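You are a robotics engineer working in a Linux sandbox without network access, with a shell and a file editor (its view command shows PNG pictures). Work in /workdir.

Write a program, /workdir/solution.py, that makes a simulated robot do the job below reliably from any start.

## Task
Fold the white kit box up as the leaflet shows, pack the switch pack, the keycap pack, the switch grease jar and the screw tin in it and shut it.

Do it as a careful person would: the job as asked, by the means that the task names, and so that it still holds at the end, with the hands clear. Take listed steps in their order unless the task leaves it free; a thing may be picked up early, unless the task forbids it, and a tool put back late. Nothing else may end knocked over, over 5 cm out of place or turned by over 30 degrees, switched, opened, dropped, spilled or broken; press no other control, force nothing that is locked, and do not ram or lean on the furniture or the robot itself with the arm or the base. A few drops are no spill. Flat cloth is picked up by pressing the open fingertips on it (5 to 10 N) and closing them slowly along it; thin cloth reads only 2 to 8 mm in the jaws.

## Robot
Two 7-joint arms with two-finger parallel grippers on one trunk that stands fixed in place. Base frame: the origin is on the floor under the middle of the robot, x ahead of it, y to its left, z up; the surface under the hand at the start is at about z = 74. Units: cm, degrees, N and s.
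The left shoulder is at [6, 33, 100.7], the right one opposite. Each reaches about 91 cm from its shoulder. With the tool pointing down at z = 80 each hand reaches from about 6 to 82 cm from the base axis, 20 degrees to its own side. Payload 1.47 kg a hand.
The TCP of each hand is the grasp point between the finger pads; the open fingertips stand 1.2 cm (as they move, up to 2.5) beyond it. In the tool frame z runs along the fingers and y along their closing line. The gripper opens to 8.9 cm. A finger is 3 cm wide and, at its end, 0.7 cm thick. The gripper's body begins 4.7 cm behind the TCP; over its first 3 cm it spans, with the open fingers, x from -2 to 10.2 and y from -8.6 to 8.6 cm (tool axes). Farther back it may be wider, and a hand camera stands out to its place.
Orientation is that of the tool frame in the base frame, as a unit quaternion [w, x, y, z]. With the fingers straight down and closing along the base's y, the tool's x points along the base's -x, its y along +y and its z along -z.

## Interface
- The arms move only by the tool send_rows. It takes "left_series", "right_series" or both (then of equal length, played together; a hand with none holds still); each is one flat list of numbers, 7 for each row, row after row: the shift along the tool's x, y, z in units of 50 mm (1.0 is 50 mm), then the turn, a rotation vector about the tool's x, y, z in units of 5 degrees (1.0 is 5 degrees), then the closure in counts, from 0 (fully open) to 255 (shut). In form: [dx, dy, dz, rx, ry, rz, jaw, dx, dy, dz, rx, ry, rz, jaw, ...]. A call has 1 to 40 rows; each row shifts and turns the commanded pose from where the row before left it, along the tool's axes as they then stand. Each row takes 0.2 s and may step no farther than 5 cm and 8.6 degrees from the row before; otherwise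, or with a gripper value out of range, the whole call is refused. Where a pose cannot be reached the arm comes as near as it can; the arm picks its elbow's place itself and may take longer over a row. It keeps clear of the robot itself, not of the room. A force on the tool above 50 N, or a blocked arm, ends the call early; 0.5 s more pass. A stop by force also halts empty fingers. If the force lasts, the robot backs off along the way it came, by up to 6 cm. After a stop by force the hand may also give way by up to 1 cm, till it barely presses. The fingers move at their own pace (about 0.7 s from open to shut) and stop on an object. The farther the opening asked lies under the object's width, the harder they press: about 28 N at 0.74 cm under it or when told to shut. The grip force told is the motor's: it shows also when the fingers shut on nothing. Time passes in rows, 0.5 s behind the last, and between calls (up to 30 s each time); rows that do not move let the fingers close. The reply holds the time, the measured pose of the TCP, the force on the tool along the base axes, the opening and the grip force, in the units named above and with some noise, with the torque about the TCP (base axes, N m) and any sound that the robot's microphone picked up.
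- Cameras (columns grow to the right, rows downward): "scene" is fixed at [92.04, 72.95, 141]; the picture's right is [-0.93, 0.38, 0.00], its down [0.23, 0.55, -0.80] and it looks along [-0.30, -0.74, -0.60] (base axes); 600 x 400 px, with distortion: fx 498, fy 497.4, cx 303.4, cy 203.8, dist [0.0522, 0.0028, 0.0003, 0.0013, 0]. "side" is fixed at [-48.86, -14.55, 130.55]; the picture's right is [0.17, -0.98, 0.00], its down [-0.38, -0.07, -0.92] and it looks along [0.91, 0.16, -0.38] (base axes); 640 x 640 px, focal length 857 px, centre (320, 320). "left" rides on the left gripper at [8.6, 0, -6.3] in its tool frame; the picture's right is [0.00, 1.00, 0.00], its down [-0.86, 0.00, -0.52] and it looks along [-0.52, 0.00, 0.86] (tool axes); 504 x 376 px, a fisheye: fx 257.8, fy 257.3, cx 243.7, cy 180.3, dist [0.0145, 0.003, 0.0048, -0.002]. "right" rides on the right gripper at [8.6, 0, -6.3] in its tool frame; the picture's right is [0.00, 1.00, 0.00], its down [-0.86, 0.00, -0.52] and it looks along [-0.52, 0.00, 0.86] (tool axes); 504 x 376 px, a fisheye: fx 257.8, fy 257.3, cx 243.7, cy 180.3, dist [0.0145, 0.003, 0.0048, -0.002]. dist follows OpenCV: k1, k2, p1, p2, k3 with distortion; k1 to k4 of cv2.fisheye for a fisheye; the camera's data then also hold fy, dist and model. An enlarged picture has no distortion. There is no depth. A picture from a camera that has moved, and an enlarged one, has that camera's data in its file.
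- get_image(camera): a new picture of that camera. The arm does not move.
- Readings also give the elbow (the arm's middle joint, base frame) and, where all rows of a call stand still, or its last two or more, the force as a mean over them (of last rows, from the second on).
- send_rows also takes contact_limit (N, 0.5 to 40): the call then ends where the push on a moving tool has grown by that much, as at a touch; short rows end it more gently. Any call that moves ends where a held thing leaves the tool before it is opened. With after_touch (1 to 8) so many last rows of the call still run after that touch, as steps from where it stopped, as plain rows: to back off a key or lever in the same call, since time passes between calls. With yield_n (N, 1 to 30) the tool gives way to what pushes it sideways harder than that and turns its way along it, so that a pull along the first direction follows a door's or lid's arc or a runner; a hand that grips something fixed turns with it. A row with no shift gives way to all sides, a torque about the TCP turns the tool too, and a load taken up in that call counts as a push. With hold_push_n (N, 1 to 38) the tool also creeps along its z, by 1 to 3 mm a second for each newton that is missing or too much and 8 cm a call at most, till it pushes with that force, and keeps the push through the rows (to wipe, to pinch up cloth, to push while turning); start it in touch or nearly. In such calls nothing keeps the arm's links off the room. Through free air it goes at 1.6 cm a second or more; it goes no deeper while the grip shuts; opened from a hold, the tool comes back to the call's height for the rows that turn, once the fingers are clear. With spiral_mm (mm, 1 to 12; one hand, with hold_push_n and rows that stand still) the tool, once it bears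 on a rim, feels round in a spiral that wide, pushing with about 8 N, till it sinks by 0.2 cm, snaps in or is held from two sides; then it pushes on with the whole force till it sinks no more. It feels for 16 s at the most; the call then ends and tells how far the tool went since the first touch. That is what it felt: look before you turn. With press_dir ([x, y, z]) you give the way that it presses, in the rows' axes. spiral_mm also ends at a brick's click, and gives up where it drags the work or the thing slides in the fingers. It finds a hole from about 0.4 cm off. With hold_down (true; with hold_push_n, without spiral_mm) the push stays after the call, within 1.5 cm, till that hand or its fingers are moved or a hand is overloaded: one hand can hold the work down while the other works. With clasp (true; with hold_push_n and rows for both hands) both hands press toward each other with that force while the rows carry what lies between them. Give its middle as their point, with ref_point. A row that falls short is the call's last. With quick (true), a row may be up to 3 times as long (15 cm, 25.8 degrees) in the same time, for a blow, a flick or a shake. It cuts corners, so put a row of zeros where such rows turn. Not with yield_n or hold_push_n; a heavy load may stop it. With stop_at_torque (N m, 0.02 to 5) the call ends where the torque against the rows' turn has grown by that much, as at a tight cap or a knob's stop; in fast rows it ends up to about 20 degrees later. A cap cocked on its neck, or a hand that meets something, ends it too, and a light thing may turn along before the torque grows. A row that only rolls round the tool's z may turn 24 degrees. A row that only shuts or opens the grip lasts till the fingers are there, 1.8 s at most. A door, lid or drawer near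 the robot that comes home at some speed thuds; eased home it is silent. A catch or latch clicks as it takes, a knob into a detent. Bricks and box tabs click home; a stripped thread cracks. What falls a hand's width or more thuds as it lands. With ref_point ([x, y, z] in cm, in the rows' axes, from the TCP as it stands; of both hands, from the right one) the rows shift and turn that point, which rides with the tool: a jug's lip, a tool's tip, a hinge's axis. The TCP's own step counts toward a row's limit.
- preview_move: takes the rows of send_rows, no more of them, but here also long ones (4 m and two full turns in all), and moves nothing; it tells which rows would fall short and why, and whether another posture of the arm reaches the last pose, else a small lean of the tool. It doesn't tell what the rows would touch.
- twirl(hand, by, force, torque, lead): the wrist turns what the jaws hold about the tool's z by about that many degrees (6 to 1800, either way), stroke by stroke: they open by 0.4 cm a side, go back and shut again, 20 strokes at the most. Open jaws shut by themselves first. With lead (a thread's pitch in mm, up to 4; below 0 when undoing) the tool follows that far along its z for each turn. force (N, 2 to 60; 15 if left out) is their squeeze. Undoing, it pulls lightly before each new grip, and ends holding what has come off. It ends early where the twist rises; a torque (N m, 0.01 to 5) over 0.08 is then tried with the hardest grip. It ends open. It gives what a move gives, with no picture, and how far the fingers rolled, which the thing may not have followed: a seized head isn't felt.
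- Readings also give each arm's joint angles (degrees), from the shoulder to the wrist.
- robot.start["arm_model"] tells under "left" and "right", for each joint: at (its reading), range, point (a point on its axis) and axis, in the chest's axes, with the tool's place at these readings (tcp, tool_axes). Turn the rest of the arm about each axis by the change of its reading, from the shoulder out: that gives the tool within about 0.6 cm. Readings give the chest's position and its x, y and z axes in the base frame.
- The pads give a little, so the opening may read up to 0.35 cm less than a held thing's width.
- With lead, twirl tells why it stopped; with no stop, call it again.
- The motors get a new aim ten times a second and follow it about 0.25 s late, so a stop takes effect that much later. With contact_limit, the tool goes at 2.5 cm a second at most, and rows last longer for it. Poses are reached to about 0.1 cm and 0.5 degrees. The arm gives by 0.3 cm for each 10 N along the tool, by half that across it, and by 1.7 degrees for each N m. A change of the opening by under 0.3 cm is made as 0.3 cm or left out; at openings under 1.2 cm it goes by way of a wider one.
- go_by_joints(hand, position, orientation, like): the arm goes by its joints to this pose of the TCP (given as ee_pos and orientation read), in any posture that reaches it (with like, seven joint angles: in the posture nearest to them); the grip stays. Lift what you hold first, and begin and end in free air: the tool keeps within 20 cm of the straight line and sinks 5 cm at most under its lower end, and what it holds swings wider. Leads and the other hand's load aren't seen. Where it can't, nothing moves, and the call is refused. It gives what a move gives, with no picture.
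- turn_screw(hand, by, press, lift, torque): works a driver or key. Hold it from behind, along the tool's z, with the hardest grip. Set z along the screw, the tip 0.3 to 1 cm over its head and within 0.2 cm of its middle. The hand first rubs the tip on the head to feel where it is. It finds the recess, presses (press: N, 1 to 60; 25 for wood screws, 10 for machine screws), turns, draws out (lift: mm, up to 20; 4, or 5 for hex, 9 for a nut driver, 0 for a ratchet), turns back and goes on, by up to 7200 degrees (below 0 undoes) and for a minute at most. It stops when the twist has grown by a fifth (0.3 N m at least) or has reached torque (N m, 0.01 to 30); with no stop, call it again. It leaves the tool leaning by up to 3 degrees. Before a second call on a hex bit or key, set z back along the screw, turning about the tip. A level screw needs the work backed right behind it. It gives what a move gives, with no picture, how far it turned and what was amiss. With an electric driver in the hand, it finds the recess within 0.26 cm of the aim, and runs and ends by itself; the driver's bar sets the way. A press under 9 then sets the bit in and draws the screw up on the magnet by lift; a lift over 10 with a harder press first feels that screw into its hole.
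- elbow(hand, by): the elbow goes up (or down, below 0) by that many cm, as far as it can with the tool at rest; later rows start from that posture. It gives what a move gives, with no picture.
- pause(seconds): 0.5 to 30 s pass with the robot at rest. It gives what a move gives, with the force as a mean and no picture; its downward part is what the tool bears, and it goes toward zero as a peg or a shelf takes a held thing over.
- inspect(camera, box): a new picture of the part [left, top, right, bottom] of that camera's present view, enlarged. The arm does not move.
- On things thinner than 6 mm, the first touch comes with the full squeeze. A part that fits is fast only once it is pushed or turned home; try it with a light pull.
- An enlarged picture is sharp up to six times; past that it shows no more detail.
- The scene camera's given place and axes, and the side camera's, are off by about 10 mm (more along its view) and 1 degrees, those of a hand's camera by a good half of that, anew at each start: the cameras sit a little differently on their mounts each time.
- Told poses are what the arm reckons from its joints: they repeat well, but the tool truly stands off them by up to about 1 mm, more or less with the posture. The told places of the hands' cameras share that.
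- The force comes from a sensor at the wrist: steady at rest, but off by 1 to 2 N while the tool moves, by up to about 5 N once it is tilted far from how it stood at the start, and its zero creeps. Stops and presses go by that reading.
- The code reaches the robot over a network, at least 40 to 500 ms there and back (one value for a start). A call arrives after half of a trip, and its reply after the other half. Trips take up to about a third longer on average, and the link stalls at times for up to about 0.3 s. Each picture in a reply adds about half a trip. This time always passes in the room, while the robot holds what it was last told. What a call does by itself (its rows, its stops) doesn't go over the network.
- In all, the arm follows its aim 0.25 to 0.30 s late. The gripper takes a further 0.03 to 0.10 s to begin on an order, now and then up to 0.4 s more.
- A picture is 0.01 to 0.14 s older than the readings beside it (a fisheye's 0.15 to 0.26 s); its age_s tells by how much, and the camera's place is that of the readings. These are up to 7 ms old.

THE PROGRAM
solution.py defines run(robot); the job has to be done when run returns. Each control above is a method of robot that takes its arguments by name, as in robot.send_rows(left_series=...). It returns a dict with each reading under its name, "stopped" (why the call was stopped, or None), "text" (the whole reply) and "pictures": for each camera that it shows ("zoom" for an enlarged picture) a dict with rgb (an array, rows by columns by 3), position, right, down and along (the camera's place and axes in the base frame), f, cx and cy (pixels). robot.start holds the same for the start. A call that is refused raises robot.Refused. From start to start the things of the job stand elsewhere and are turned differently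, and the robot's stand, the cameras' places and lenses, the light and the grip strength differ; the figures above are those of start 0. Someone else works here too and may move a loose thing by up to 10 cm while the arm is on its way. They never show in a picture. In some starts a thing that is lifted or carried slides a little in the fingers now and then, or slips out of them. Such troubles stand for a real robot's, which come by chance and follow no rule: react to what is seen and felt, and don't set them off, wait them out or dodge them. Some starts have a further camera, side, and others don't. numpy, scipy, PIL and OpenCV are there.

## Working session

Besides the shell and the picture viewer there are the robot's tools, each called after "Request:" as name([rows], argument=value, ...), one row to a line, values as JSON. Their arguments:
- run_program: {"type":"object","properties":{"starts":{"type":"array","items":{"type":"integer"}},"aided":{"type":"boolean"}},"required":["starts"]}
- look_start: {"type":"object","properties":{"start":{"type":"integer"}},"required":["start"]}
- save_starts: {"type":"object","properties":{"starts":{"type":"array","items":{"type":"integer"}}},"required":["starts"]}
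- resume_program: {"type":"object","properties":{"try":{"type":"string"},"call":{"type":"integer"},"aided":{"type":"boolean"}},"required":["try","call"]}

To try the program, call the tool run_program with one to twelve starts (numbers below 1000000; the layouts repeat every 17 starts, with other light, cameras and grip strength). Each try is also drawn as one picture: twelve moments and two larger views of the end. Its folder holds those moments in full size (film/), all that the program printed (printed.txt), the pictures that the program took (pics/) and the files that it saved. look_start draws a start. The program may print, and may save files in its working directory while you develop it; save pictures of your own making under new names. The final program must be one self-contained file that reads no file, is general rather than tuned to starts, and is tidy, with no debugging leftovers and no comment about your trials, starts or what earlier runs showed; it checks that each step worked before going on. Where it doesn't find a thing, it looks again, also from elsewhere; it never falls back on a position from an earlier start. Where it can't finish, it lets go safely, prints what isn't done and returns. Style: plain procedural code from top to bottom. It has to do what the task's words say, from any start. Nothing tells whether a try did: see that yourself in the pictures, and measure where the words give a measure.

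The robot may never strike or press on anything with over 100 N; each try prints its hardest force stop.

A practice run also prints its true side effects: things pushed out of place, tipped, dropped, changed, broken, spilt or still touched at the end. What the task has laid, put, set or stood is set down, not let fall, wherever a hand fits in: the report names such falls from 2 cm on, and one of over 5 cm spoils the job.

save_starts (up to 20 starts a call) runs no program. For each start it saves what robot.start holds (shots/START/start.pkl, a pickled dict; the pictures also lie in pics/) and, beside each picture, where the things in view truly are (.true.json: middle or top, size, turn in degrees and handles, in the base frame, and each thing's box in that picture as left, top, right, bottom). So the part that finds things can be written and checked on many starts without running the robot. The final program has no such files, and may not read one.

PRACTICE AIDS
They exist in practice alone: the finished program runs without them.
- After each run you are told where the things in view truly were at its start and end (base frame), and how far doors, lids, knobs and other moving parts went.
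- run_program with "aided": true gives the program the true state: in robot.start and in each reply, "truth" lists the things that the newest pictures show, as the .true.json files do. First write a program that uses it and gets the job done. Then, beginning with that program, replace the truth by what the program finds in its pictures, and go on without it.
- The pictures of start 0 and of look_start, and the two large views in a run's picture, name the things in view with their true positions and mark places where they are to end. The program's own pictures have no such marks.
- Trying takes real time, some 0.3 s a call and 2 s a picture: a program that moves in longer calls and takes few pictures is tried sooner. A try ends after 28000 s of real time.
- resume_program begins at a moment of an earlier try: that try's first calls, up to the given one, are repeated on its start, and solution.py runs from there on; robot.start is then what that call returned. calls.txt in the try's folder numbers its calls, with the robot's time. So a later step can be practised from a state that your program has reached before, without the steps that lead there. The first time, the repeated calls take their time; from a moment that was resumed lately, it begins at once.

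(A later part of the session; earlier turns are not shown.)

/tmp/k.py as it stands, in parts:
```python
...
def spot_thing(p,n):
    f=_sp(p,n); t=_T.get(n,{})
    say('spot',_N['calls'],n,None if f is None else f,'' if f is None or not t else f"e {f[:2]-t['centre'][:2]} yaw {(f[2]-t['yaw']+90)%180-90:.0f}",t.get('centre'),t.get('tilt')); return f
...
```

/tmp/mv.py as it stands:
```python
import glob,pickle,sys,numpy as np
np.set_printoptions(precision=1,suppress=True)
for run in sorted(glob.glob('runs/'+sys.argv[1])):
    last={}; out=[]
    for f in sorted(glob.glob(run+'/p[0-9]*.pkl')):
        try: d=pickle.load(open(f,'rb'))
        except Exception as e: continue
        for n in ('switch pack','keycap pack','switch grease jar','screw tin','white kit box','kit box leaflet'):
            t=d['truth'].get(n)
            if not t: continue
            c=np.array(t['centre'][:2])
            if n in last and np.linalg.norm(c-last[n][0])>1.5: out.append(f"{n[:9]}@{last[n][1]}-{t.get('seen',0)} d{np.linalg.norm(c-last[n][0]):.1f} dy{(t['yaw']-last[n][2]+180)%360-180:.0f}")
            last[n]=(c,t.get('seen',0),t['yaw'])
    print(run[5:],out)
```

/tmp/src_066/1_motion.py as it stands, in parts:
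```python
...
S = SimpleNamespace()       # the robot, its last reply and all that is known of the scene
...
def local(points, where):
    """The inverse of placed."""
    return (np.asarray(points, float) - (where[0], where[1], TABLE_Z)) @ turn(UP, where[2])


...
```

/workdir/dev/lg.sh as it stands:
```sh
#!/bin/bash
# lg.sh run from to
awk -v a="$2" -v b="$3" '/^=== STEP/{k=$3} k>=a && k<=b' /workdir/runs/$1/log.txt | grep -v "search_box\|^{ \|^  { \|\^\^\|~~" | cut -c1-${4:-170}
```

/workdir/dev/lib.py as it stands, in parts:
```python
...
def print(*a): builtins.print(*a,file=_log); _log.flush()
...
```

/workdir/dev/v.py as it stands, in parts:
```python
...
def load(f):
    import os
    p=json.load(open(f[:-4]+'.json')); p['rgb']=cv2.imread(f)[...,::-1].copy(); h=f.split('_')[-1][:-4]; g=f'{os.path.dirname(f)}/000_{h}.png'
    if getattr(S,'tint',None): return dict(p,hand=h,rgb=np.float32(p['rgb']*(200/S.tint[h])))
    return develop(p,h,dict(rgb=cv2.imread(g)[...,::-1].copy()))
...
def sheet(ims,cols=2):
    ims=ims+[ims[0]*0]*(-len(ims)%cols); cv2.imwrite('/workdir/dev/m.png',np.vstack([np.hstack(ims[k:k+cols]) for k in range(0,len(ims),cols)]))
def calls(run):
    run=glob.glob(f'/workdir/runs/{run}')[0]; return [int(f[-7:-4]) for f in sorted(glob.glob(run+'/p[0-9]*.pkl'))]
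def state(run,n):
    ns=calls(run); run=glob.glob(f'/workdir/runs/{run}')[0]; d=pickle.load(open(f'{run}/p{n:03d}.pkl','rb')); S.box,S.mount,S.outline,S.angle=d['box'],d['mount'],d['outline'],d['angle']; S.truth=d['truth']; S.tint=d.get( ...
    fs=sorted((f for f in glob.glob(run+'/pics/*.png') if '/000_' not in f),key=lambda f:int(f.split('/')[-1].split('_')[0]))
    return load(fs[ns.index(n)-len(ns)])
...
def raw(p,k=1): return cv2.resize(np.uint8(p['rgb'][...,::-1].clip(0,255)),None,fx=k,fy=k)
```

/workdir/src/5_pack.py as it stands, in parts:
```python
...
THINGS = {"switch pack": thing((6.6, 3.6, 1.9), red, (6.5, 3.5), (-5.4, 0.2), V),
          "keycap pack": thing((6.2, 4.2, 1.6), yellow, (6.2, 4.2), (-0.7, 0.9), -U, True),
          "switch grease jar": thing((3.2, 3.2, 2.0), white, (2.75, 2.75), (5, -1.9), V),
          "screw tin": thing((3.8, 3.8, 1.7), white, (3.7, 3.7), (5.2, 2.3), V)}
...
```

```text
truly, at the start (base frame, cm): white kit box middle [49.4, 0.0, 74.1], turned -133.0 degrees; switch pack middle [65.7, 14.8, 74.9], turned -147.0 degrees; white kit box inside top [49.5, -0.1, 74.3], turned -133.0 degrees; keycap pack middle [68.5, 25.3, 74.8], turned -75.0 degrees; switch grease jar middle [74.6, 28.8, 75.0], turned 33.0 degrees; screw tin middle [58.6, 21.8, 74.8], turned -170.0 degrees; white kit box right side middle [40.9, -9.3, 74.1], turned to 0.0 degrees (shut 90.0, open 0.0); white kit box right front ear middle [34.5, -3.4, 74.1], turned to 0.0 degrees (shut 90.0, open 0.0); white kit box front wall middle [43.1, 5.8, 74.1], turned to -0.0 degrees (shut 90.0, open 0.0); white kit box right back ear middle [47.2, -15.0, 74.1], turned to 0.0 degrees (shut 90.0, open 0.0); white kit box wall top middle [41.0, 7.6, 74.1], turned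 to -0.0 degrees (shut 90.0, open 0.0); white kit box inner wall middle [39.1, 9.4, 74.1], turned to -0.0 degrees (shut 90.0, open 0.0); white kit box left front ear middle [51.4, 15.1, 74.1], turned to -0.0 degrees (shut 90.0, open 0.0); white kit box back wall middle [55.7, -5.8, 74.1], turned to -0.0 degrees (shut 90.0, open 0.0); white kit box right lid wing middle [54.1, -19.9, 74.1], turned to 0.0 degrees (shut 90.0, open 0.0); white kit box lid middle [61.6, -11.3, 74.1], turned to 0.0 degrees (shut 90.0, open 0.0)
truly, at the end (base frame, cm): white kit box middle [49.4, 0.0, 74.1], turned -133.0 degrees; switch pack middle [53.3, 3.6, 75.2], turned 137.0 degrees; white kit box inside top [49.5, -0.1, 74.3], turned -133.0 degrees; keycap pack middle [50.5, -0.1, 75.1], turned 138.0 degrees; switch grease jar middle [44.8, -2.6, 75.3], turned 11.0 degrees; screw tin middle [47.8, -5.6, 75.1], turned 168.0 degrees; white kit box front wall middle [43.1, 5.8, 74.2], turned to 0.0 degrees (shut 90.0, open 0.0); white kit box right lid wing middle [54.1, -19.9, 74.1], turned to 0.0 degrees (shut 90.0, open 0.0); white kit box wall top middle [41.0, 7.6, 74.2], turned to -0.0 degrees (shut 90.0, open 0.0); white kit box back wall middle [55.7, -5.8, 74.1], turned to 0.0 degrees (shut 90.0, open 0.0); white kit box inner wall middle [39.1, 9.4, 74.2], turned to -0.0 degrees (shut 90.0, open 0.0); white kit box right back ear middle [47.2, -15.0, 74.2], turned to 0.0 degrees (shut 90.0, open 0.0); white kit box right side middle [40.9, -9.3, 74.2], turned to 0.0 degrees (shut 90.0, open 0.0); white kit box left side middle [57.9, 9.2, 74.2], turned to 0.0 degrees (shut 90.0, open 0.0); white kit box right front ear middle [34.5, -3.4, 74.2], turned to 0.0 degrees (shut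 90.0, open 0.0); white kit box left front ear middle [51.4, 15.1, 74.2], turned to -0.0 degrees (shut 90.0, open 0.0)
truly, parts that move: white kit box right side turns from 90 (shut) to 0 (open) degrees: 0 at the start, 0 to 0 on the way, 0 at the end; white kit box right front ear turns from 90 (shut) to 0 (open) degrees: 0 at the start, 0 to 0 on the way, 0 at the end; white kit box front wall turns from 90 (shut) to 0 (open) degrees: -0 at the start, -0 to -0 on the way, 0 at the end; white kit box right back ear turns from 90 (shut) to 0 (open) degrees: 0 at the start, 0 to 0 on the way, 0 at the end; white kit box wall top turns from 90 (shut) to 0 (open) degrees: -0 at the start, -0 to -0 on the way, -0 at the end; white kit box inner wall turns from 90 (shut) to 0 (open) degrees: -0 at the start, -0 to -0 on the way, -0 at the end; white kit box left front ear turns from 90 (shut) to 0 (open) degrees: -0 at the start, -0 to -0 on the way, -0 at the end; white kit box back wall turns from 90 (shut) to 0 (open) degrees: -0 at the start, -0 to -0 on the way, 0 at the end

start 27: the program ran to its end; ended at 339 s after 197 calls; force stops 0; side effects: none; picture: runs/067_start27/film.png
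truly, at the start (base frame, cm): white kit box middle [51.4, -8.5, 74.1], turned -124.0 degrees; switch pack middle [84.7, 17.5, 74.9], turned 153.0 degrees; white kit box inside top [51.6, -8.6, 74.3], turned -124.0 degrees; keycap pack middle [70.6, 19.6, 74.8], turned -62.0 degrees; switch grease jar middle [69.2, 8.7, 75.0], turned -55.0 degrees; screw tin middle [73.4, 1.8, 74.8], turned 36.0 degrees; white kit box right back ear middle [51.6, -23.7, 74.1], turned to 0.0 degrees (shut 90.0, open 0.0); white kit box right side middle [44.5, -19.0, 74.1], turned to 0.0 degrees (shut 90.0, open 0.0); white kit box back wall middle [58.6, -13.3, 74.1], turned to -0.0 degrees (shut 90.0, open 0.0); white kit box right lid wing middle [59.2, -27.4, 74.1], turned to 0.0 degrees (shut 90.0, open 0.0); white kit box right front ear middle [37.2, -14.1, 74.1], turned to -0.0 degrees (shut 90.0, open 0.0); white kit box lid middle [65.3, -17.7, 74.1], turned to -0.0 degrees (shut 90.0, open 0.0); white kit box front wall middle [44.3, -3.8, 74.1], turned to -0.0 degrees (shut 90.0, open 0.0); white kit box wall top middle [42.0, -2.3, 74.1], turned to -0.0 degrees (shut 90.0, open 0.0); white kit box left front ear middle [51.1, 6.8, 74.1], turned to -0.0 degrees (shut 90.0, open 0.0); white kit box inner wall middle [39.7, -0.8, 74.1], turned to -0.0 degrees (shut 90.0, open 0.0)
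truly, at the end (base frame, cm): white kit box middle [51.4, -8.5, 74.1], turned -124.0 degrees; switch pack middle [54.7, -4.1, 75.2], turned 147.0 degrees; white kit box inside top [51.6, -8.6, 74.3], turned -124.0 degrees; keycap pack middle [52.7, -8.4, 75.1], turned -33.0 degrees; switch grease jar middle [47.2, -11.7, 75.3], turned -58.0 degrees; screw tin middle [50.6, -14.2, 75.1], turned 46.0 degrees; white kit box front wall middle [44.3, -3.8, 74.1], turned to -0.0 degrees (shut 90.0, open 0.0); white kit box right lid wing middle [59.2, -27.4, 74.1], turned to 0.0 degrees (shut 90.0, open 0.0); white kit box wall top middle [42.0, -2.3, 74.1], turned to -0.0 degrees (shut 90.0, open 0.0); white kit box back wall middle [58.6, -13.3, 74.1], turned to 0.0 degrees (shut 90.0, open 0.0); white kit box inner wall middle [39.7, -0.8, 74.1], turned to -0.0 degrees (shut 90.0, open 0.0); white kit box right back ear middle [51.6, -23.7, 74.2], turned to 0.0 degrees (shut 90.0, open 0.0); white kit box left side middle [58.4, 1.9, 74.2], turned to 0.0 degrees (shut 90.0, open 0.0); white kit box right side middle [44.5, -19.0, 74.2], turned to 0.0 degrees (shut 90.0, open 0.0); white kit box left front ear middle [51.1, 6.8, 74.2], turned to -0.0 degrees (shut 90.0, open 0.0); white kit box right front ear middle [37.2, -14.1, 74.2], turned to -0.0 degrees (shut 90.0, open 0.0)
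truly, parts that move: white kit box right back ear turns from 90 (shut) to 0 (open) degrees: 0 at the start, 0 to 0 on the way, 0 at the end; white kit box right side turns from 90 (shut) to 0 (open) degrees: 0 at the start, 0 to 0 on the way, 0 at the end; white kit box back wall turns from 90 (shut) to 0 (open) degrees: -0 at the start, -0 to -0 on the way, 0 at the end; white kit box right lid wing turns from 90 (shut) to 0 (open) degrees: 0 at the start, 0 to 0 on the way, 0 at the end; white kit box right front ear turns from 90 (shut) to 0 (open) degrees: -0 at the start, -0 to -0 on the way, -0 at the end; white kit box lid turns from 90 (shut) to 0 (open) degrees: -0 at the start, -0 to -0 on the way, -0 at the end; white kit box front wall turns from 90 (shut) to 0 (open) degrees: -0 at the start, -0 to -0 on the way, -0 at the end; white kit box wall top turns from 90 (shut) to 0 (open) degrees: -0 at the start, -0 to -0 on the way, -0 at the end

start 17: the program ran to its end; ended at 303 s after 164 calls; force stops 0; side effects: none; picture: runs/067_start17/film.png
truly, at the start (base frame, cm): white kit box middle [52.8, -9.9, 74.1], turned -123.0 degrees; switch pack middle [75.5, 6.0, 74.9], turned 62.0 degrees; white kit box inside top [53.0, -10.0, 74.3], turned -123.0 degrees; keycap pack middle [67.8, 19.0, 74.8], turned 1.0 degrees; switch grease jar middle [58.3, 11.6, 75.0], turned -107.0 degrees; screw tin middle [72.2, 11.8, 74.8], turned -147.0 degrees; white kit box right front ear middle [38.7, -15.8, 74.1], turned to -0.0 degrees (shut 90.0, open 0.0); white kit box right side middle [46.0, -20.5, 74.1], turned to 0.0 degrees (shut 90.0, open 0.0); white kit box front wall middle [45.6, -5.3, 74.1], turned to -0.0 degrees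 (shut 90.0, open 0.0); white kit box wall top middle [43.3, -3.8, 74.1], turned to -0.0 degrees (shut 90.0, open 0.0); white kit box inner wall middle [41.0, -2.4, 74.1], turned to -0.0 degrees (shut 90.0, open 0.0); white kit box right back ear middle [53.2, -25.1, 74.1], turned to 0.0 degrees (shut 90.0, open 0.0); white kit box back wall middle [60.0, -14.6, 74.1], turned to -0.0 degrees (shut 90.0, open 0.0); white kit box left front ear middle [52.2, 5.3, 74.1], turned to -0.0 degrees (shut 90.0, open 0.0); white kit box left side middle [59.6, 0.6, 74.1], turned to 0.0 degrees (shut 90.0, open 0.0); white kit box right lid wing middle [60.9, -28.7, 74.1], turned to 0.0 degrees (shut 90.0, open 0.0)
truly, at the end (base frame, cm): white kit box middle [52.8, -9.9, 74.1], turned -123.0 degrees; switch pack middle [56.3, -5.5, 75.2], turned 147.0 degrees; white kit box inside top [53.0, -10.0, 74.3], turned -123.0 degrees; keycap pack middle [54.0, -9.8, 75.1], turned 148.0 degrees; switch grease jar middle [48.6, -13.2, 75.3], turned -110.0 degrees; screw tin middle [52.1, -15.7, 75.1], turned -159.0 degrees; white kit box front wall middle [45.6, -5.3, 74.2], turned to 0.0 degrees (shut 90.0, open 0.0); white kit box right lid wing middle [60.9, -28.7, 74.1], turned to 0.0 degrees (shut 90.0, open 0.0); white kit box right back ear middle [53.2, -25.1, 74.2], turned to 0.0 degrees (shut 90.0, open 0.0); white kit box wall top middle [43.3, -3.8, 74.2], turned to -0.0 degrees (shut 90.0, open 0.0); white kit box back wall middle [60.0, -14.6, 74.1], turned to 0.0 degrees (shut 90.0, open 0.0); white kit box inner wall middle [41.0, -2.4, 74.2], turned to -0.0 degrees (shut 90.0, open 0.0); white kit box left side middle [59.6, 0.6, 74.1], turned to 0.0 degrees (shut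 90.0, open 0.0); white kit box right side middle [46.0, -20.5, 74.2], turned to 0.0 degrees (shut 90.0, open 0.0); white kit box left front ear middle [52.2, 5.3, 74.2], turned to 0.0 degrees (shut 90.0, open 0.0); white kit box right front ear middle [38.7, -15.8, 74.2], turned to 0.0 degrees (shut 90.0, open 0.0)
truly, parts that move: white kit box right front ear turns from 90 (shut) to 0 (open) degrees: -0 at the start, -0 to -0 on the way, 0 at the end; white kit box right side turns from 90 (shut) to 0 (open) degrees: 0 at the start, 0 to 0 on the way, 0 at the end; white kit box front wall turns from 90 (shut) to 0 (open) degrees: -0 at the start, -0 to -0 on the way, 0 at the end; white kit box wall top turns from 90 (shut) to 0 (open) degrees: -0 at the start, -0 to -0 on the way, -0 at the end; white kit box inner wall turns from 90 (shut) to 0 (open) degrees: -0 at the start, -0 to -0 on the way, -0 at the end; white kit box right back ear turns from 90 (shut) to 0 (open) degrees: 0 at the start, 0 to 0 on the way, 0 at the end; white kit box back wall turns from 90 (shut) to 0 (open) degrees: -0 at the start, -0 to -0 on the way, 0 at the end; white kit box left front ear turns from 90 (shut) to 0 (open) degrees: -0 at the start, -0 to -0 on the way, 0 at the end

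start 32: the program ran to its end; ended at 322 s after 195 calls; force stops 0; side effects: none; picture: runs/067_start32/film.png
truly, at the start (base frame, cm): white kit box middle [55.5, -7.6, 74.1], turned -157.0 degrees; switch pack middle [74.5, 23.6, 74.9], turned 94.0 degrees; white kit box inside top [55.6, -7.8, 74.3], turned -157.0 degrees; keycap pack middle [82.1, 11.1, 74.8], turned -25.0 degrees; switch grease jar middle [75.4, 7.6, 75.0], turned -103.0 degrees; screw tin middle [91.0, 22.0, 74.8], turned 138.0 degrees; white kit box right side middle [43.9, -12.6, 74.1], turned to 0.0 degrees (shut 90.0, open 0.0); white kit box right back ear middle [47.3, -20.4, 74.1], turned to 0.0 degrees (shut 90.0, open 0.0); white kit box right front ear middle [40.5, -4.6, 74.1], turned to -0.0 degrees (shut 90.0, open 0.0); white kit box right lid wing middle [51.7, -27.7, 74.1], turned to 0.0 degrees (shut 90.0, open 0.0); white kit box back wall middle [58.9, -15.5, 74.1], turned to -0.0 degrees (shut 90.0, open 0.0); white kit box front wall middle [52.1, 0.3, 74.1], turned to -0.0 degrees (shut 90.0, open 0.0); white kit box wall top middle [51.0, 2.8, 74.1], turned to -0.0 degrees (shut 90.0, open 0.0); white kit box lid middle [62.1, -22.9, 74.1], turned to -0.0 degrees (shut 90.0, open 0.0); white kit box inner wall middle [49.9, 5.2, 74.1], turned to -0.0 degrees (shut 90.0, open 0.0); white kit box lid flap middle [65.1, -29.9, 74.1], turned to 0.0 degrees (shut 90.0, open 0.0)
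truly, at the end (base frame, cm): white kit box middle [55.5, -7.6, 74.1], turned -157.0 degrees; switch pack middle [60.5, -5.6, 75.2], turned 113.0 degrees; white kit box inside top [55.6, -7.8, 74.3], turned -157.0 degrees; keycap pack middle [56.7, -8.1, 75.1], turned 114.0 degrees; switch grease jar middle [50.2, -8.0, 75.3], turned -133.0 degrees; screw tin middle [51.5, -11.9, 75.1], turned 81.0 degrees; white kit box front wall middle [52.1, 0.3, 74.2], turned to 0.0 degrees (shut 90.0, open 0.0); white kit box right lid wing middle [51.7, -27.7, 74.1], turned to 0.0 degrees (shut 90.0, open 0.0); white kit box wall top middle [51.0, 2.8, 74.2], turned to -0.0 degrees (shut 90.0, open 0.0); white kit box back wall middle [58.9, -15.5, 74.1], turned to 0.0 degrees (shut 90.0, open 0.0); white kit box inner wall middle [49.9, 5.2, 74.2], turned to -0.0 degrees (shut 90.0, open 0.0); white kit box right side middle [43.9, -12.6, 74.2], turned to 0.0 degrees (shut 90.0, open 0.0); white kit box left side middle [67.0, -2.6, 74.2], turned to 0.0 degrees (shut 90.0, open 0.0); white kit box right back ear middle [47.3, -20.4, 74.2], turned to 0.0 degrees (shut 90.0, open 0.0); white kit box right front ear middle [40.5, -4.6, 74.2], turned to 0.0 degrees (shut 90.0, open 0.0); white kit box left front ear middle [63.6, 5.4, 74.2], turned to 0.0 degrees (shut 90.0, open 0.0)
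truly, parts that move: white kit box right side turns from 90 (shut) to 0 (open) degrees: 0 at the start, 0 to 0 on the way, 0 at the end; white kit box right back ear turns from 90 (shut) to 0 (open) degrees: 0 at the start, 0 to 0 on the way, 0 at the end; white kit box right front ear turns from 90 (shut) to 0 (open) degrees: -0 at the start, -0 to -0 on the way, 0 at the end; white kit box right lid wing turns from 90 (shut) to 0 (open) degrees: 0 at the start, 0 to 0 on the way, 0 at the end; white kit box back wall turns from 90 (shut) to 0 (open) degrees: -0 at the start, -0 to -0 on the way, 0 at the end; white kit box front wall turns from 90 (shut) to 0 (open) degrees: -0 at the start, -0 to -0 on the way, 0 at the end; white kit box wall top turns from 90 (shut) to 0 (open) degrees: -0 at the start, -0 to -0 on the way, -0 at the end; white kit box lid turns from 90 (shut) to 0 (open) degrees: -0 at the start, -0 to -0 on the way, -0 at the end

start 26: the program ran to its end; ended at 302 s after 200 calls; force stops 0; side effects: none; picture: runs/067_start26/film.png
truly, at the start (base frame, cm): white kit box middle [53.4, -11.2, 74.1], turned -141.0 degrees; switch pack middle [73.4, 1.1, 74.9], turned -156.0 degrees; white kit box inside top [53.5, -11.4, 74.3], turned -141.0 degrees; keycap pack middle [87.6, 13.3, 74.8], turned -11.0 degrees; switch grease jar middle [70.0, 16.4, 75.0], turned -173.0 degrees; screw tin middle [77.6, 17.8, 74.8], turned 48.0 degrees; white kit box right side middle [43.7, -19.2, 74.1], turned to 0.0 degrees (shut 90.0, open 0.0); white kit box right front ear middle [38.2, -12.4, 74.1], turned to -0.0 degrees (shut 90.0, open 0.0); white kit box right back ear middle [49.1, -25.8, 74.1], turned to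 0.0 degrees (shut 90.0, open 0.0); white kit box front wall middle [48.0, -4.6, 74.1], turned to -0.0 degrees (shut 90.0, open 0.0); white kit box wall top middle [46.3, -2.5, 74.1], turned to -0.0 degrees (shut 90.0, open 0.0); white kit box back wall middle [58.8, -17.9, 74.1], turned to -0.0 degrees (shut 90.0, open 0.0); white kit box inner wall middle [44.6, -0.4, 74.1], turned to -0.0 degrees (shut 90.0, open 0.0); white kit box right lid wing middle [55.2, -31.6, 74.1], turned to 0.0 degrees (shut 90.0, open 0.0); white kit box left front ear middle [57.7, 3.5, 74.1], turned to -0.0 degrees (shut 90.0, open 0.0); white kit box lid middle [63.9, -24.1, 74.1], turned to -0.0 degrees (shut 90.0, open 0.0)
truly, at the end (base frame, cm): white kit box middle [53.4, -11.2, 74.1], turned -141.0 degrees; switch pack middle [57.9, -8.1, 75.2], turned 129.0 degrees; white kit box inside top [53.5, -11.4, 74.3], turned -141.0 degrees; keycap pack middle [54.7, -11.5, 75.1], turned -51.0 degrees; switch grease jar middle [48.5, -13.1, 75.3], turned 163.0 degrees; screw tin middle [50.9, -16.4, 75.1], turned 43.0 degrees; white kit box front wall middle [48.0, -4.6, 74.2], turned to 0.0 degrees (shut 90.0, open 0.0); white kit box right lid wing middle [55.2, -31.6, 74.1], turned to 0.0 degrees (shut 90.0, open 0.0); white kit box wall top middle [46.3, -2.5, 74.2], turned to -0.0 degrees (shut 90.0, open 0.0); white kit box back wall middle [58.8, -17.9, 74.1], turned to 0.0 degrees (shut 90.0, open 0.0); white kit box inner wall middle [44.6, -0.4, 74.2], turned to -0.0 degrees (shut 90.0, open 0.0); white kit box right side middle [43.7, -19.2, 74.2], turned to 0.0 degrees (shut 90.0, open 0.0); white kit box left side middle [63.2, -3.3, 74.2], turned to 0.0 degrees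 (shut 90.0, open 0.0); white kit box right back ear middle [49.1, -25.8, 74.2], turned to 0.0 degrees (shut 90.0, open 0.0); white kit box right front ear middle [38.2, -12.4, 74.2], turned to 0.0 degrees (shut 90.0, open 0.0); white kit box left front ear middle [57.7, 3.5, 74.2], turned to -0.0 degrees (shut 90.0, open 0.0)
truly, parts that move: white kit box right side turns from 90 (shut) to 0 (open) degrees: 0 at the start, 0 to 0 on the way, 0 at the end; white kit box right front ear turns from 90 (shut) to 0 (open) degrees: -0 at the start, -0 to -0 on the way, 0 at the end; white kit box right back ear turns from 90 (shut) to 0 (open) degrees: 0 at the start, 0 to 0 on the way, 0 at the end; white kit box front wall turns from 90 (shut) to 0 (open) degrees: -0 at the start, -0 to -0 on the way, 0 at the end; white kit box wall top turns from 90 (shut) to 0 (open) degrees: -0 at the start, -0 to -0 on the way, -0 at the end; white kit box back wall turns from 90 (shut) to 0 (open) degrees: -0 at the start, -0 to -0 on the way, 0 at the end; white kit box inner wall turns from 90 (shut) to 0 (open) degrees: -0 at the start, -0 to -0 on the way, -0 at the end; white kit box right lid wing turns from 90 (shut) to 0 (open) degrees: 0 at the start, 0 to 0 on the way, 0 at the end

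start 49: the program ran to its end; ended at 347 s after 200 calls; force stops 0; side effects: none; picture: runs/067_start49/film.png
truly, at the start (base frame, cm): white kit box middle [55.5, -7.6, 74.1], turned -157.0 degrees; switch pack middle [74.5, 23.6, 74.9], turned 94.0 degrees; white kit box inside top [55.6, -7.8, 74.3], turned -157.0 degrees; keycap pack middle [82.1, 11.1, 74.8], turned -25.0 degrees; switch grease jar middle [75.4, 7.6, 75.0], turned -103.0 degrees; screw tin middle [91.0, 22.0, 74.8], turned 138.0 degrees; white kit box right back ear middle [47.3, -20.4, 74.1], turned to 0.0 degrees (shut 90.0, open 0.0); white kit box right side middle [43.9, -12.6, 74.1], turned to 0.0 degrees (shut 90.0, open 0.0); white kit box inner wall middle [49.9, 5.2, 74.1], turned to -0.0 degrees (shut 90.0, open 0.0); white kit box right lid wing middle [51.7, -27.7, 74.1], turned to 0.0 degrees (shut 90.0, open 0.0); white kit box right front ear middle [40.5, -4.6, 74.1], turned to -0.0 degrees (shut 90.0, open 0.0); white kit box wall top middle [51.0, 2.8, 74.1], turned to -0.0 degrees (shut 90.0, open 0.0); white kit box back wall middle [58.9, -15.5, 74.1], turned to -0.0 degrees (shut 90.0, open 0.0); white kit box front wall middle [52.1, 0.3, 74.1], turned to -0.0 degrees (shut 90.0, open 0.0); white kit box lid middle [62.1, -22.9, 74.1], turned to -0.0 degrees (shut 90.0, open 0.0); white kit box left front ear middle [63.6, 5.4, 74.1], turned to -0.0 degrees (shut 90.0, open 0.0)
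truly, at the end (base frame, cm): white kit box middle [55.5, -7.6, 74.1], turned -157.0 degrees; switch pack middle [60.4, -5.6, 75.2], turned 113.0 degrees; white kit box inside top [55.6, -7.8, 74.3], turned -157.0 degrees; keycap pack middle [56.4, -8.3, 75.1], turned 114.0 degrees; switch grease jar middle [50.2, -8.0, 75.3], turned -133.0 degrees; screw tin middle [51.7, -12.0, 75.1], turned 96.0 degrees; white kit box front wall middle [52.1, 0.3, 74.1], turned to -0.0 degrees (shut 90.0, open 0.0); white kit box right lid wing middle [51.7, -27.7, 74.1], turned to 0.0 degrees (shut 90.0, open 0.0); white kit box wall top middle [51.0, 2.8, 74.2], turned to -0.0 degrees (shut 90.0, open 0.0); white kit box back wall middle [58.9, -15.5, 74.1], turned to 0.0 degrees (shut 90.0, open 0.0); white kit box inner wall middle [49.9, 5.2, 74.1], turned to -0.0 degrees (shut 90.0, open 0.0); white kit box right side middle [43.9, -12.6, 74.2], turned to 0.0 degrees (shut 90.0, open 0.0); white kit box left side middle [67.0, -2.6, 74.2], turned to 0.0 degrees (shut 90.0, open 0.0); white kit box right back ear middle [47.3, -20.4, 74.2], turned to 0.0 degrees (shut 90.0, open 0.0); white kit box right front ear middle [40.5, -4.6, 74.2], turned to -0.0 degrees (shut 90.0, open 0.0); white kit box left front ear middle [63.6, 5.4, 74.2], turned to -0.0 degrees (shut 90.0, open 0.0)
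truly, parts that move: white kit box right back ear turns from 90 (shut) to 0 (open) degrees: 0 at the start, 0 to 0 on the way, 0 at the end; white kit box right side turns from 90 (shut) to 0 (open) degrees: 0 at the start, 0 to 0 on the way, 0 at the end; white kit box inner wall turns from 90 (shut) to 0 (open) degrees: -0 at the start, -0 to -0 on the way, -0 at the end; white kit box right lid wing turns from 90 (shut) to 0 (open) degrees: 0 at the start, 0 to 0 on the way, 0 at the end; white kit box right front ear turns from 90 (shut) to 0 (open) degrees: -0 at the start, -0 to -0 on the way, -0 at the end; white kit box wall top turns from 90 (shut) to 0 (open) degrees: -0 at the start, -0 to -0 on the way, -0 at the end; white kit box back wall turns from 90 (shut) to 0 (open) degrees: -0 at the start, -0 to -0 on the way, 0 at the end; white kit box front wall turns from 90 (shut) to 0 (open) degrees: -0 at the start, -0 to -0 on the way, -0 at the end
```

```bash
cd /workdir; for r in runs/067_*; do echo "== $r: takes $(grep -c '} take' $r/log.txt) $(grep -c 'Traceback' $r/log.txt) $(cat $r/printed.txt | head -3)"; grep ">>" $r/log.txt | grep -v "touch\|contact" | sed -E 's/\(the readings.*//' | cut -c1-230; grep "spot" $r/log.txt | awk '/None [^ ]/ && !/e \[/' | head -3 | cut -c1-120; done
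```

```text
== runs/067_start17: takes 5 0 
== runs/067_start21: takes 4 0 
== runs/067_start23: takes 4 0 
== runs/067_start24: takes 6 0 
== runs/067_start26: takes 7 0 
== runs/067_start27: takes 7 0 
== runs/067_start28: takes 4 0 
== runs/067_start29: takes 5 0 
== runs/067_start30: takes 4 0 
== runs/067_start32: takes 7 0 
== runs/067_start33: takes 5 0 
== runs/067_start49: takes 7 0 
```

```bash
cd /workdir; cat runs/067_*/log.txt | grep ">>" | sed -E 's/>> [0-9]+//; s/[0-9.]+/#/g' | cut -c1-200 | sort | uniq -c | sort -rn | head; for r in runs/067_*; do echo "== $r: $(grep -E '^\s*(grip|\} set_down|\} stow|\} pack)' $r/log.txt | sed -E 's/.*lean=([0-9]+).*direct=(np\.)?([TF]).*/L\1\3/; s/.*set_down +-> (np\.)?([TF]).*/sd\2/; s/.*stow.*-> ([TF]).*/st\1/; s/.*pack .*/|/' | tr '\n' ' ')"; done; python3 /tmp/mv.py '067_start24' | fold -w 200; dev/lg.sh 067_start24 2 2 170 | head -70
```

```text
== runs/067_start17: L10F L10F   } set_down 0 -> True call 65 t 133.3  L0T L0T sdT stT | L0T L0T sdT stT | L0T L0T sdT stT | L0T L0T sdT stT | 
== runs/067_start21: L0T L0T sdT stT | L0T L0T sdT stT | L0T L0T sdT stT | L0T L0T L0T sdT stT | 
== runs/067_start23: L0T L0T sdT stT | L0T L0T sdT stT | L0T L0T sdT stT | L0T L0T sdT stT | 
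== runs/067_start24: L0T L0T sdT stT | L0F L0F   } set_down 0 -> True call 128 t 237.8  L0T L0T sdT stT | L0T L0T L0T sdT stT | L15F L10F L10F   } set_down 0 -> True call 199 t 353.8  L0T L0T L0T sdT stT | 
== runs/067_start26: L15F L15F   } set_down 0 -> True call 63 t 94.9  L0T L0T sdT stT | L40F L40F   } set_down 0 -> True call 104 t 162.0  L0T L0T sdT stT | L0T L0T sdT stT | L15F L10F L10F   } set_down 0 -> True call 174 t 266.1  L0T L0T L0T sdT stT | 
== runs/067_start27: L25F L25F   } set_down 0 -> True call 68 t 128.6  L0T L0T sdT stT | L0T L0T sdT stT | L0T L0T sdT stT | L10F L10F   } set_down 0 -> True call 165 t 286.8  L0T L0T L0T sdT stT | 
== runs/067_start28: L0T L0T sdT stT | L0T L0T sdT stT | L0T L0T sdT stT | L0T L0T sdT stT | 
== runs/067_start29: L10F L10F   } set_down 0 -> True call 68 t 122.0  L0T L0T sdT stT | L0T L0T sdT stT | L0T L0T sdT stT | L0T L0T sdT stT | 
== runs/067_start30: L0T L0T sdT stT | L0T L0T sdT stT | L0T L0T sdT stT | L0T L0T sdT stT | 
== runs/067_start32: L0T L0T sdT stT | L25F L25F   } set_down 0 -> True call 83 t 140.0  L0T L0T sdT stT | L10F L10F   } set_down 0 -> True call 123 t 210.0  L0T L0T L0T sdT stT | L50F L45F   } set_down 0 -> True call 166 t 279.4  L0T L0T L0T sdT stT | 
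== runs/067_start33: L0T L0T sdT stT | L0F L0F   } set_down 0 -> True call 87 t 135.3  L0T L0T sdT stT | L0T L0T L0T L0T sdT stT | L0T L0T sdT stT | 
== runs/067_start49: L0T L0T sdT stT | L25F L25F   } set_down 0 -> True call 85 t 148.1  L0T L0T sdT stT | L10F L10F   } set_down 0 -> True call 127 t 224.7  L0T L0T L0T sdT stT | L45F L45F   } set_down 0 -> True call 171 t 300.5  L0T L0T L0T sdT stT | 
067_start24 ['switch pa@93-100 d7.8 dy-8', 'switch pa@100-106 d9.8 dy0', 'keycap pa@119-130 d16.2 dy43', 'keycap pa@134-141 d27.3 dy142', 'keycap pa@141-147 d14.6 dy0', 'switch gr@161-168 d22.2 dy-15'
, 'switch gr@168-174 d20.0 dy0', 'screw tin@190-202 d10.1 dy-17', 'screw tin@210-217 d20.0 dy-15', 'screw tin@217-223 d20.7 dy0']
=== STEP 2 pack_things call 82 t 166.4
fit 87 [[57, 41], [62, 10]] [  44.1   -10.36 -135.37] err(-0.05,0.10,-0.6)
    . 88 l 12 tip [-25.25   1.35  17.03] F [ 0.07 -0.07 -0.3 ] w 8.88 
    . 89 l 1 tip [-25.24   1.34  17.03] F [ 0.07 -0.35 -0.3 ] w 8.88 
    spot 90 switch pack [ 61.14   1.52 143.13] e [-0.16  0.12] yaw 0 [61.3, 1.4, 74.9] 0
    grip namespace(camera=array([-1.,  0.,  0.]), lean=0, width=np.float64(3.6), direct=np.True_)
    . 91 l 1 tip [-25.25   1.35  17.02] F [ 0.36 -0.35 -0.3 ] w 5.59 
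    . 92 l 8 tip [-20.4    3.55   9.24] F [ 0.14 -0.14 -0.4 ] w 5.59 
    . 93 l 1 tip [-20.4    3.54   9.26] F [ 0.   0.  -0.2] w 5.59 
    spot 94 switch pack [ 61.1    1.47 143.47] e [-0.2   0.07] yaw 0 [61.3, 1.4, 74.9] 0
    grip namespace(camera=array([-1.,  0.,  0.]), lean=0, width=np.float64(3.6), direct=np.True_)
    . 95 l 4 tip [-20.45   3.53   4.63] F [-0.28 -0.14  0.  ] w 5.59 
    . 96 l 12 tip [-20.45   3.55   0.13] F [-0.21 -0.07  0.  ] w 5.59 
    . 97 l 1 tip [-20.44   3.55   0.16] F [ 0.14 -0.28 -0.1 ] w 3.61 
    . 98 l 5 tip [-20.43   3.49   6.35] F [ 0.14  0.   -0.5 ] w 3.61 
  } take switch pack ->  call 98 t 191.2 
    . 99 l 3 tip [-15.01  -2.07   6.66] F [ 0.   0.  -0.2] w 3.61 
    . 100 r 1 tip [19.7  19.04 16.94] F [-0.    0.14 -0.1 ] w 0.0 
    fit 101 [[58, 39]] [  44.09  -10.38 -135.43] err(-0.06,0.09,-0.6)
    { set_down  call 101 t 193.3
      . 102 l 3 tip [-5.52  0.19  6.66] F [ 0.21 -0.35 -0.3 ] w 3.61 
      . 103 l 22 tip [-5.47  0.22  0.46] F [ 0.14 -0.14  0.1 ] w 3.61 
      . 104 l 1 tip [-5.48  0.22  0.46] F [ 0.21 -0.07 -0.2 ] w 4.6 
      . 105 l 6 tip [-5.38  0.27 11.52] F [ 0.5  -0.21 -0.6 ] w 4.6 
    } set_down  -> True call 105 t 204.0 
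  } stow switch pack -> True call 105 t 204.0 
} pack switch pack ->  call 105 t 204.0 
fit 111 [[57, 39], [61, 10]] [  44.11  -10.35 -135.49] err(-0.03,0.10,-0.5)
    . 112 l 12 tip [-25.29   1.41  17.09] F [ 0.07 -0.21 -0.2 ] w 4.6 
    . 113 l 1 tip [-25.15   1.33  16.94] F [ 0.07 -0.35  0.  ] w 4.6 
    . 114 l 1 tip [-25.16   1.32  16.95] F [-0.07 -0.21  0.2 ] w 4.6 
    spot 115 keycap pack [ 64.16   9.01 129.29] e [-0.24  0.11] yaw 0 [64.4, 8.9, 74.8] 0
    grip namespace(camera=array([-1.,  0.,  0.]), lean=0, width=np.float64(4.2), direct=np.False_)
    . 116 l 1 tip [-25.14   1.32  16.95] F [ 0.07 -0.49 -0.1 ] w 6.21 
    . 117 l 8 tip [-27.85   0.19   9.06] F [ 0.43 -0.28  0.2 ] w 6.21 
    . 118 l 1 tip [-27.79   0.3    9.2 ] F [ 0.22 -0.35 -0.1 ] w 6.21 
    . 119 l 1 tip [-27.8    0.27   9.18] F [-0.07 -0.07 -0.1 ] w 6.21 
    spot 120 keycap pack [ 64.22   8.96 128.66] e [-0.18  0.06] yaw -0 [64.4, 8.9, 74.8] 0
    grip namespace(camera=array([-1.,  0.,  0.]), lean=0, width=np.float64(4.2), direct=np.False_)
    . 121 l 4 tip [-27.84   0.36   4.62] F [ 0.15 -0.42  0.  ] w 6.21 
    . 122 l 12 tip [-27.85   0.4    0.16] F [ 0.14 -0.28  0.  ] w 6.21 
    . 123 l 1 tip [-27.85   0.41   0.2 ] F [ 0.14 -0.28  0.1 ] w 4.16 
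    . 124 l 5 tip [-27.83   0.35   6.42] F [ 0.07 -0.21  0.1 ] w 4.16 
  } take keycap pack ->  call 124 t 227.8 
  } free_spot  -> [68.47 24.46 -7.77] call 124 t 227.8 
    . 125 l 7 tip [-41.8   -7.7    6.75] F [ 0.07 -0.21 -0.3 ] w 4.16 
    . 126 l 23 tip [-41.78  -7.68   0.17] F [ 0.14 -0.14  0.2 ] w 4.16 
    . 127 l 1 tip [-41.77  -7.69   0.16] F [ 0.07 -0.07  0.2 ] w 5.15 
    . 128 l 6 tip [-41.8   -7.67  11.13] F [ 0.29 -0.28 -0.7 ] w 5.13 
  } set_down 0 -> True call 128 t 237.8 
    . 129 l 11 tip [-25.18   1.42  16.94] F [ 0.14 -0.28 -0.1 ] w 5.15 
    . 130 l 1 tip [-25.2    1.41  16.94] F [-0.07 -0.35 -0.4 ] w 5.15 
    spot 131 keycap pack [ 68.44  24.58 172.5 ] e [-0.16  0.08] yaw 1 [68.6, 24.5, 74.8] 0
    grip namespace(camera=array([0., 1., 0.]), lean=0, width=np.float64(6.2), direct=np.True_)
    . 132 l 1 tip [-25.19   1.42  16.95] F [ 0.   -0.28 -0.1 ] w 8.23 
    . 133 l 16 tip [-41.88  -7.92   8.56] F [ 0.22 -0.49 -0.2 ] w 8.23 
    . 134 l 1 tip [-41.85  -7.92   8.57] F [ 0.07 -0.35 -0.2 ] w 8.23 
    spot 135 keycap pack [ 68.53  24.47 172.87] e [-0.07 -0.03] yaw 1 [68.6, 24.5, 74.8] 0
    grip namespace(camera=array([0., 1., 0.]), lean=0, width=np.float64(6.2), direct=np.True_)
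    . 136 l 4 tip [-41.83  -7.66   4.09] F [-0.14 -0.43 -0.5 ] w 8.23 
    . 137 l 12 tip [-41.83  -7.73  -0.49] F [ 0.14 -0.28  0.  ] w 8.23 
    . 138 l 1 tip [-41.88  -7.69  -0.22] F [ 0.65 -1.2   3.9 ] w 6.12 
    . 139 l 5 tip [-41.85  -7.76   5.74] F [-0.07 -0.35 -0.6 ] w 6.12 
  } take keycap pack ->  call 139 t 256.1 
    . 140 l 22 tip [-15.07  -2.     6.43] F [-0.07 -0.21 -0.5 ] w 6.12 
    . 141 r 1 tip [19.69 19.09 16.93] F [ 0.29 -0.28  0.1 ] w 0.0 
    fit 142 [[56, 40]] [  44.1   -10.37 -135.44] err(-0.05,0.09,-0.6)
    { set_down  call 142 t 262.1
      . 143 l 5 tip [-0.7   0.88  6.42] F [-0.07 -0.21 -0.3 ] w 6.12 
      . 144 l 22 tip [-0.69  0.91  0.02] F [ 0.   -0.28  0.  ] w 6.12 
```

```bash
cd /workdir; for r in runs/067_*; do echo "$r $(grep '=== STEP' $r/log.txt | awk '{printf "%s:%s ",$3,$8}')"; done; dev/lg.sh 067_start24 0 1 170 | head -60
```

```text
runs/067_start17 0:0.0 1:35.6 2:91.1 
runs/067_start21 0:0.0 1:42.7 2:74.3 
runs/067_start23 0:0.0 1:42.6 2:78.1 
runs/067_start24 0:0.0 1:35.1 2:166.4 
runs/067_start26 0:0.0 1:31.5 2:59.1 
runs/067_start27 0:0.0 1:35.5 2:88.3 
runs/067_start28 0:0.0 1:32.6 2:61.7 
runs/067_start29 0:0.0 1:31.6 2:82.2 
runs/067_start30 0:0.0 1:36.1 2:78.3 
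runs/067_start32 0:0.0 1:31.8 2:63.8 
runs/067_start33 0:0.0 1:25.4 2:63.8 
runs/067_start49 0:0.0 1:38.5 2:69.8 
=== STEP 0 set_out call 0 t 0.0
  fit 3 [[68, 38]] [  44.35  -10.16 -135.43] err(0.27,0.06,-0.6)
  fit 3 [[9, 11]] [ 42.31 -27.3  -48.81] err(-11.47,12.55,-87.2)
  fit 3 [[36, 5]] [ 54.03 -24.23  42.29] err(2.03,16.84,-178.3)
  fit 3 [[10, 8]] [ 52.51  -1.28 174.16] err(7.34,9.91,49.8)
  } unfold_arm right ->  call 6 t 11.6 
  } unfold_arm right ->  call 12 t 21.6 
  fit 21 [[62, 46], [81, 24], [73, 45], [59, 40]] [  44.1   -10.37 -135.37] err(-0.05,0.09,-0.6)
} discover_box  ->  call 21 t 33.3 
} work_place  -> [  38.98   -9.21 -129.  ] call 21 t 33.3 
=== STEP 1 calibrate_left call 22 t 35.1
  } unfold_arm left ->  call 25 t 43.5 
  } unfold_arm left ->  call 35 t 64.6 
  fit 42 [[69, 44], [65, 38], [72, 7], [56, 29]] [  44.03  -10.4  -135.35] err(-0.12,0.12,-0.7)
  fit 44 [[61, 42]] [  44.11  -10.38 -135.42] err(-0.05,0.08,-0.6)
  } unfold_arm left ->  call 54 t 106.4 
  fit 61 [[66, 43], [73, 40], [73, 7], [59, 27]] [  44.05  -10.44 -135.19] err(-0.13,0.08,-0.8)
  fit 63 [[55, 39]] [  44.11  -10.36 -135.44] err(-0.03,0.09,-0.6)
  } unfold_arm left ->  call 73 t 148.5 
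  fit 81 [[63, 42], [75, 40], [74, 15], [53, 26]] [  44.05  -10.42 -135.27] err(-0.12,0.10,-0.7)
} calibrate_left  ->  call 81 t 165.0 
```

```bash
cd /workdir; python3 - <<'E'
import re,glob,numpy as np
rows={'cal':[], 'find':[], 'one':[]}
for f in sorted(glob.glob('runs/06*/log.txt')):
    step=None
    for l in open(f):
        if l.startswith('=== STEP'): step=l.split()[3]
        m=re.match(r'\s*fit \d+ (\[\[.*?\]\]) .*?(err.*)?$',l)
        if m:
            s=np.array(eval(m[1])); e=l[l.find('err'):].strip()
            if len(s)==4: rows['cal'].append((s[:-1].min(),s[-1].sum(),f[5:-8],step,s.tolist(),e))
            elif len(s)==2: rows['find'].append((s.sum(0).min(),s.sum(1).min(),f[5:-8],step,s.tolist(),e))
            elif step!='set_out': rows['one'].append((s.sum(),0,f[5:-8],step,s.tolist(),e))
for k,v in rows.items():
    print(k,len(v))
    for r in sorted(v,key=lambda r:r[0])[:10]: print('  ',*r)
    if k=='find':
        for r in sorted(v,key=lambda r:r[1])[:10]: print('  *',*r)
E
```

```text
cal 68
   7 85 067_start24 calibrate_left [[69, 44], [65, 38], [72, 7], [56, 29]] err(-0.12,0.12,-0.7)
   7 86 067_start24 calibrate_left [[66, 43], [73, 40], [73, 7], [59, 27]] err(-0.13,0.08,-0.8)
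   14 67 060_start6 fold_left_side_and_ears [[54, 14], [51, 34], [50, 21], [43, 24]] err(-0.07,-0.06,-0.1)
   15 79 067_start24 calibrate_left [[63, 42], [75, 40], [74, 15], [53, 26]] err(-0.12,0.10,-0.7)
   15 93 067_start28 calibrate_left [[70, 23], [85, 24], [75, 15], [73, 20]] err(-0.13,-0.17,0.1)
   16 90 067_start29 set_out [[47, 39], [70, 16], [68, 38], [54, 36]] err(-0.00,0.01,-0.1)
   17 80 067_start23 set_out [[42, 40], [72, 17], [66, 38], [45, 35]] err(0.06,-0.11,-0.3)
   19 88 060_start6 set_out [[52, 42], [74, 19], [69, 41], [51, 37]] err(0.06,-0.08,-0.4)
   19 86 063_start6 set_out [[48, 42], [74, 19], [70, 42], [50, 36]] err(0.07,-0.10,-0.4)
   19 88 064_start6 set_out [[53, 42], [74, 19], [70, 42], [52, 36]] err(0.07,-0.11,-0.4)
find 224
   1 13 064_start13 fold_left_side [[1, 21], [0, 13]] err(0.15,0.12,-1.5)
   3 4 064_start13 fold_left_side [[0, 4], [3, 1]] err(-0.88,0.90,-14.5)
   4 8 064_start13 fold_left_side [[3, 5], [1, 7]] err(-0.46,0.18,-6.6)
   19 20 066_start4 pack_things [[20, 0], [53, 19]] err(-0.03,-0.21,-0.6)
   19 11 066_start8 shut_lid [[11, 0], [45, 19]] err(-0.07,0.12,0.2)
   20 19 060_start4 pack_things [[19, 0], [52, 20]] err(-0.06,-0.21,-0.1)
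   20 17 066_start8 pack_things [[16, 1], [38, 19]] err(-0.06,0.08,0.1)
   21 19 066_start8 pack_things [[18, 1], [40, 20]] err(-0.06,0.13,0.3)
   23 22 060_start4 pack_things [[18, 4], [50, 19]] err(-0.04,-0.20,-0.1)
   23 20 060_start4 pack_things [[17, 3], [51, 20]] err(-0.05,-0.24,-0.0)
  * 3 4 064_start13 fold_left_side [[0, 4], [3, 1]] err(-0.88,0.90,-14.5)
  * 4 8 064_start13 fold_left_side [[3, 5], [1, 7]] err(-0.46,0.18,-6.6)
  * 24 10 066_start8 pack_things [[10, 0], [46, 24]] err(-0.06,0.12,0.3)
  * 19 11 066_start8 shut_lid [[11, 0], [45, 19]] err(-0.07,0.12,0.2)
  * 1 13 064_start13 fold_left_side [[1, 21], [0, 13]] err(0.15,0.12,-1.5)
  * 24 13 066_start8 pack_things [[13, 0], [46, 24]] err(-0.07,0.12,0.2)
  * 27 14 066_start8 fold_back_wall [[14, 0], [30, 27]] err(-0.05,0.05,0.2)
  * 30 17 060_start6 fold_left_side_and_ears [[26, 34], [4, 13]] err(0.08,-0.11,-0.4)
  * 32 17 060_start6 fold_front [[27, 34], [5, 12]] err(0.14,-0.08,-0.3)
  * 26 17 064_start6 fold_front [[24, 34], [2, 15]] err(0.00,-0.11,-0.7)
one 328
   19 0 064_start1 fold_right_side [[1, 18]] err(0.19,0.01,1.6)
   20 0 066_start8 shut_lid [[17, 3]] err(0.03,-0.20,0.4)
   21 0 060_start6 fold_back_wall [[21, 0]] err(0.03,-0.03,0.1)
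   23 0 066_start1 fold_back_wall [[22, 1]] err(-0.09,0.19,-0.1)
   24 0 064_start4 fold_back_wall [[24, 0]] err(-0.07,-0.13,0.0)
   25 0 060_start4 fold_back_wall [[25, 0]] err(-0.12,-0.14,0.6)
   25 0 066_start4 fold_back_wall [[25, 0]] err(-0.14,-0.16,-0.1)
   26 0 064_start6 fold_back_wall [[26, 0]] err(0.08,-0.14,-0.2)
   26 0 066_start8 fold_back_wall [[25, 1]] err(-0.01,0.17,1.0)
   27 0 060_start6 fold_front [[13, 14]] err(-0.20,-0.24,-0.2)
```

```bash
cd /workdir; cat > /tmp/x.py <<'E'
exec(open('dev/v.py').read())
ims=[]
for run in ('066_start1','066_start4','066_start8','064_start6'):
    L=open(f'runs/{run}/log.txt').read(); n8=int(L.split('=== STEP 8')[1].split()[2])
    n=max(c for c in calls(run) if c<n8)
    p=state(run,n); d=pickle.load(open(f'runs/{run}/state8.pkl','rb')); S.table,S.depth=d['table'],d['depth']
    print(run,p['hand'],[(None if (q:=spot_thing(p,k)) is None else local(q,S.box)[:2]) for k in THINGS])
    ims.append(raw(p,1.3))
sheet(ims)
E
python3 /tmp/x.py
```

```text
066_start1 left [array([-5.54,  0.08]), array([-0.8 ,  0.65]), None, None]
066_start4 left [array([-5.48,  0.23]), array([-0.79,  1.11]), array([ 4.96, -2.03]), None]
066_start8 left [array([-5.47,  0.09]), array([-0.83,  0.65]), None, None]
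064_start6 left [array([-5.46,  0.02]), array([-0.68,  0.93]), None, None]
```

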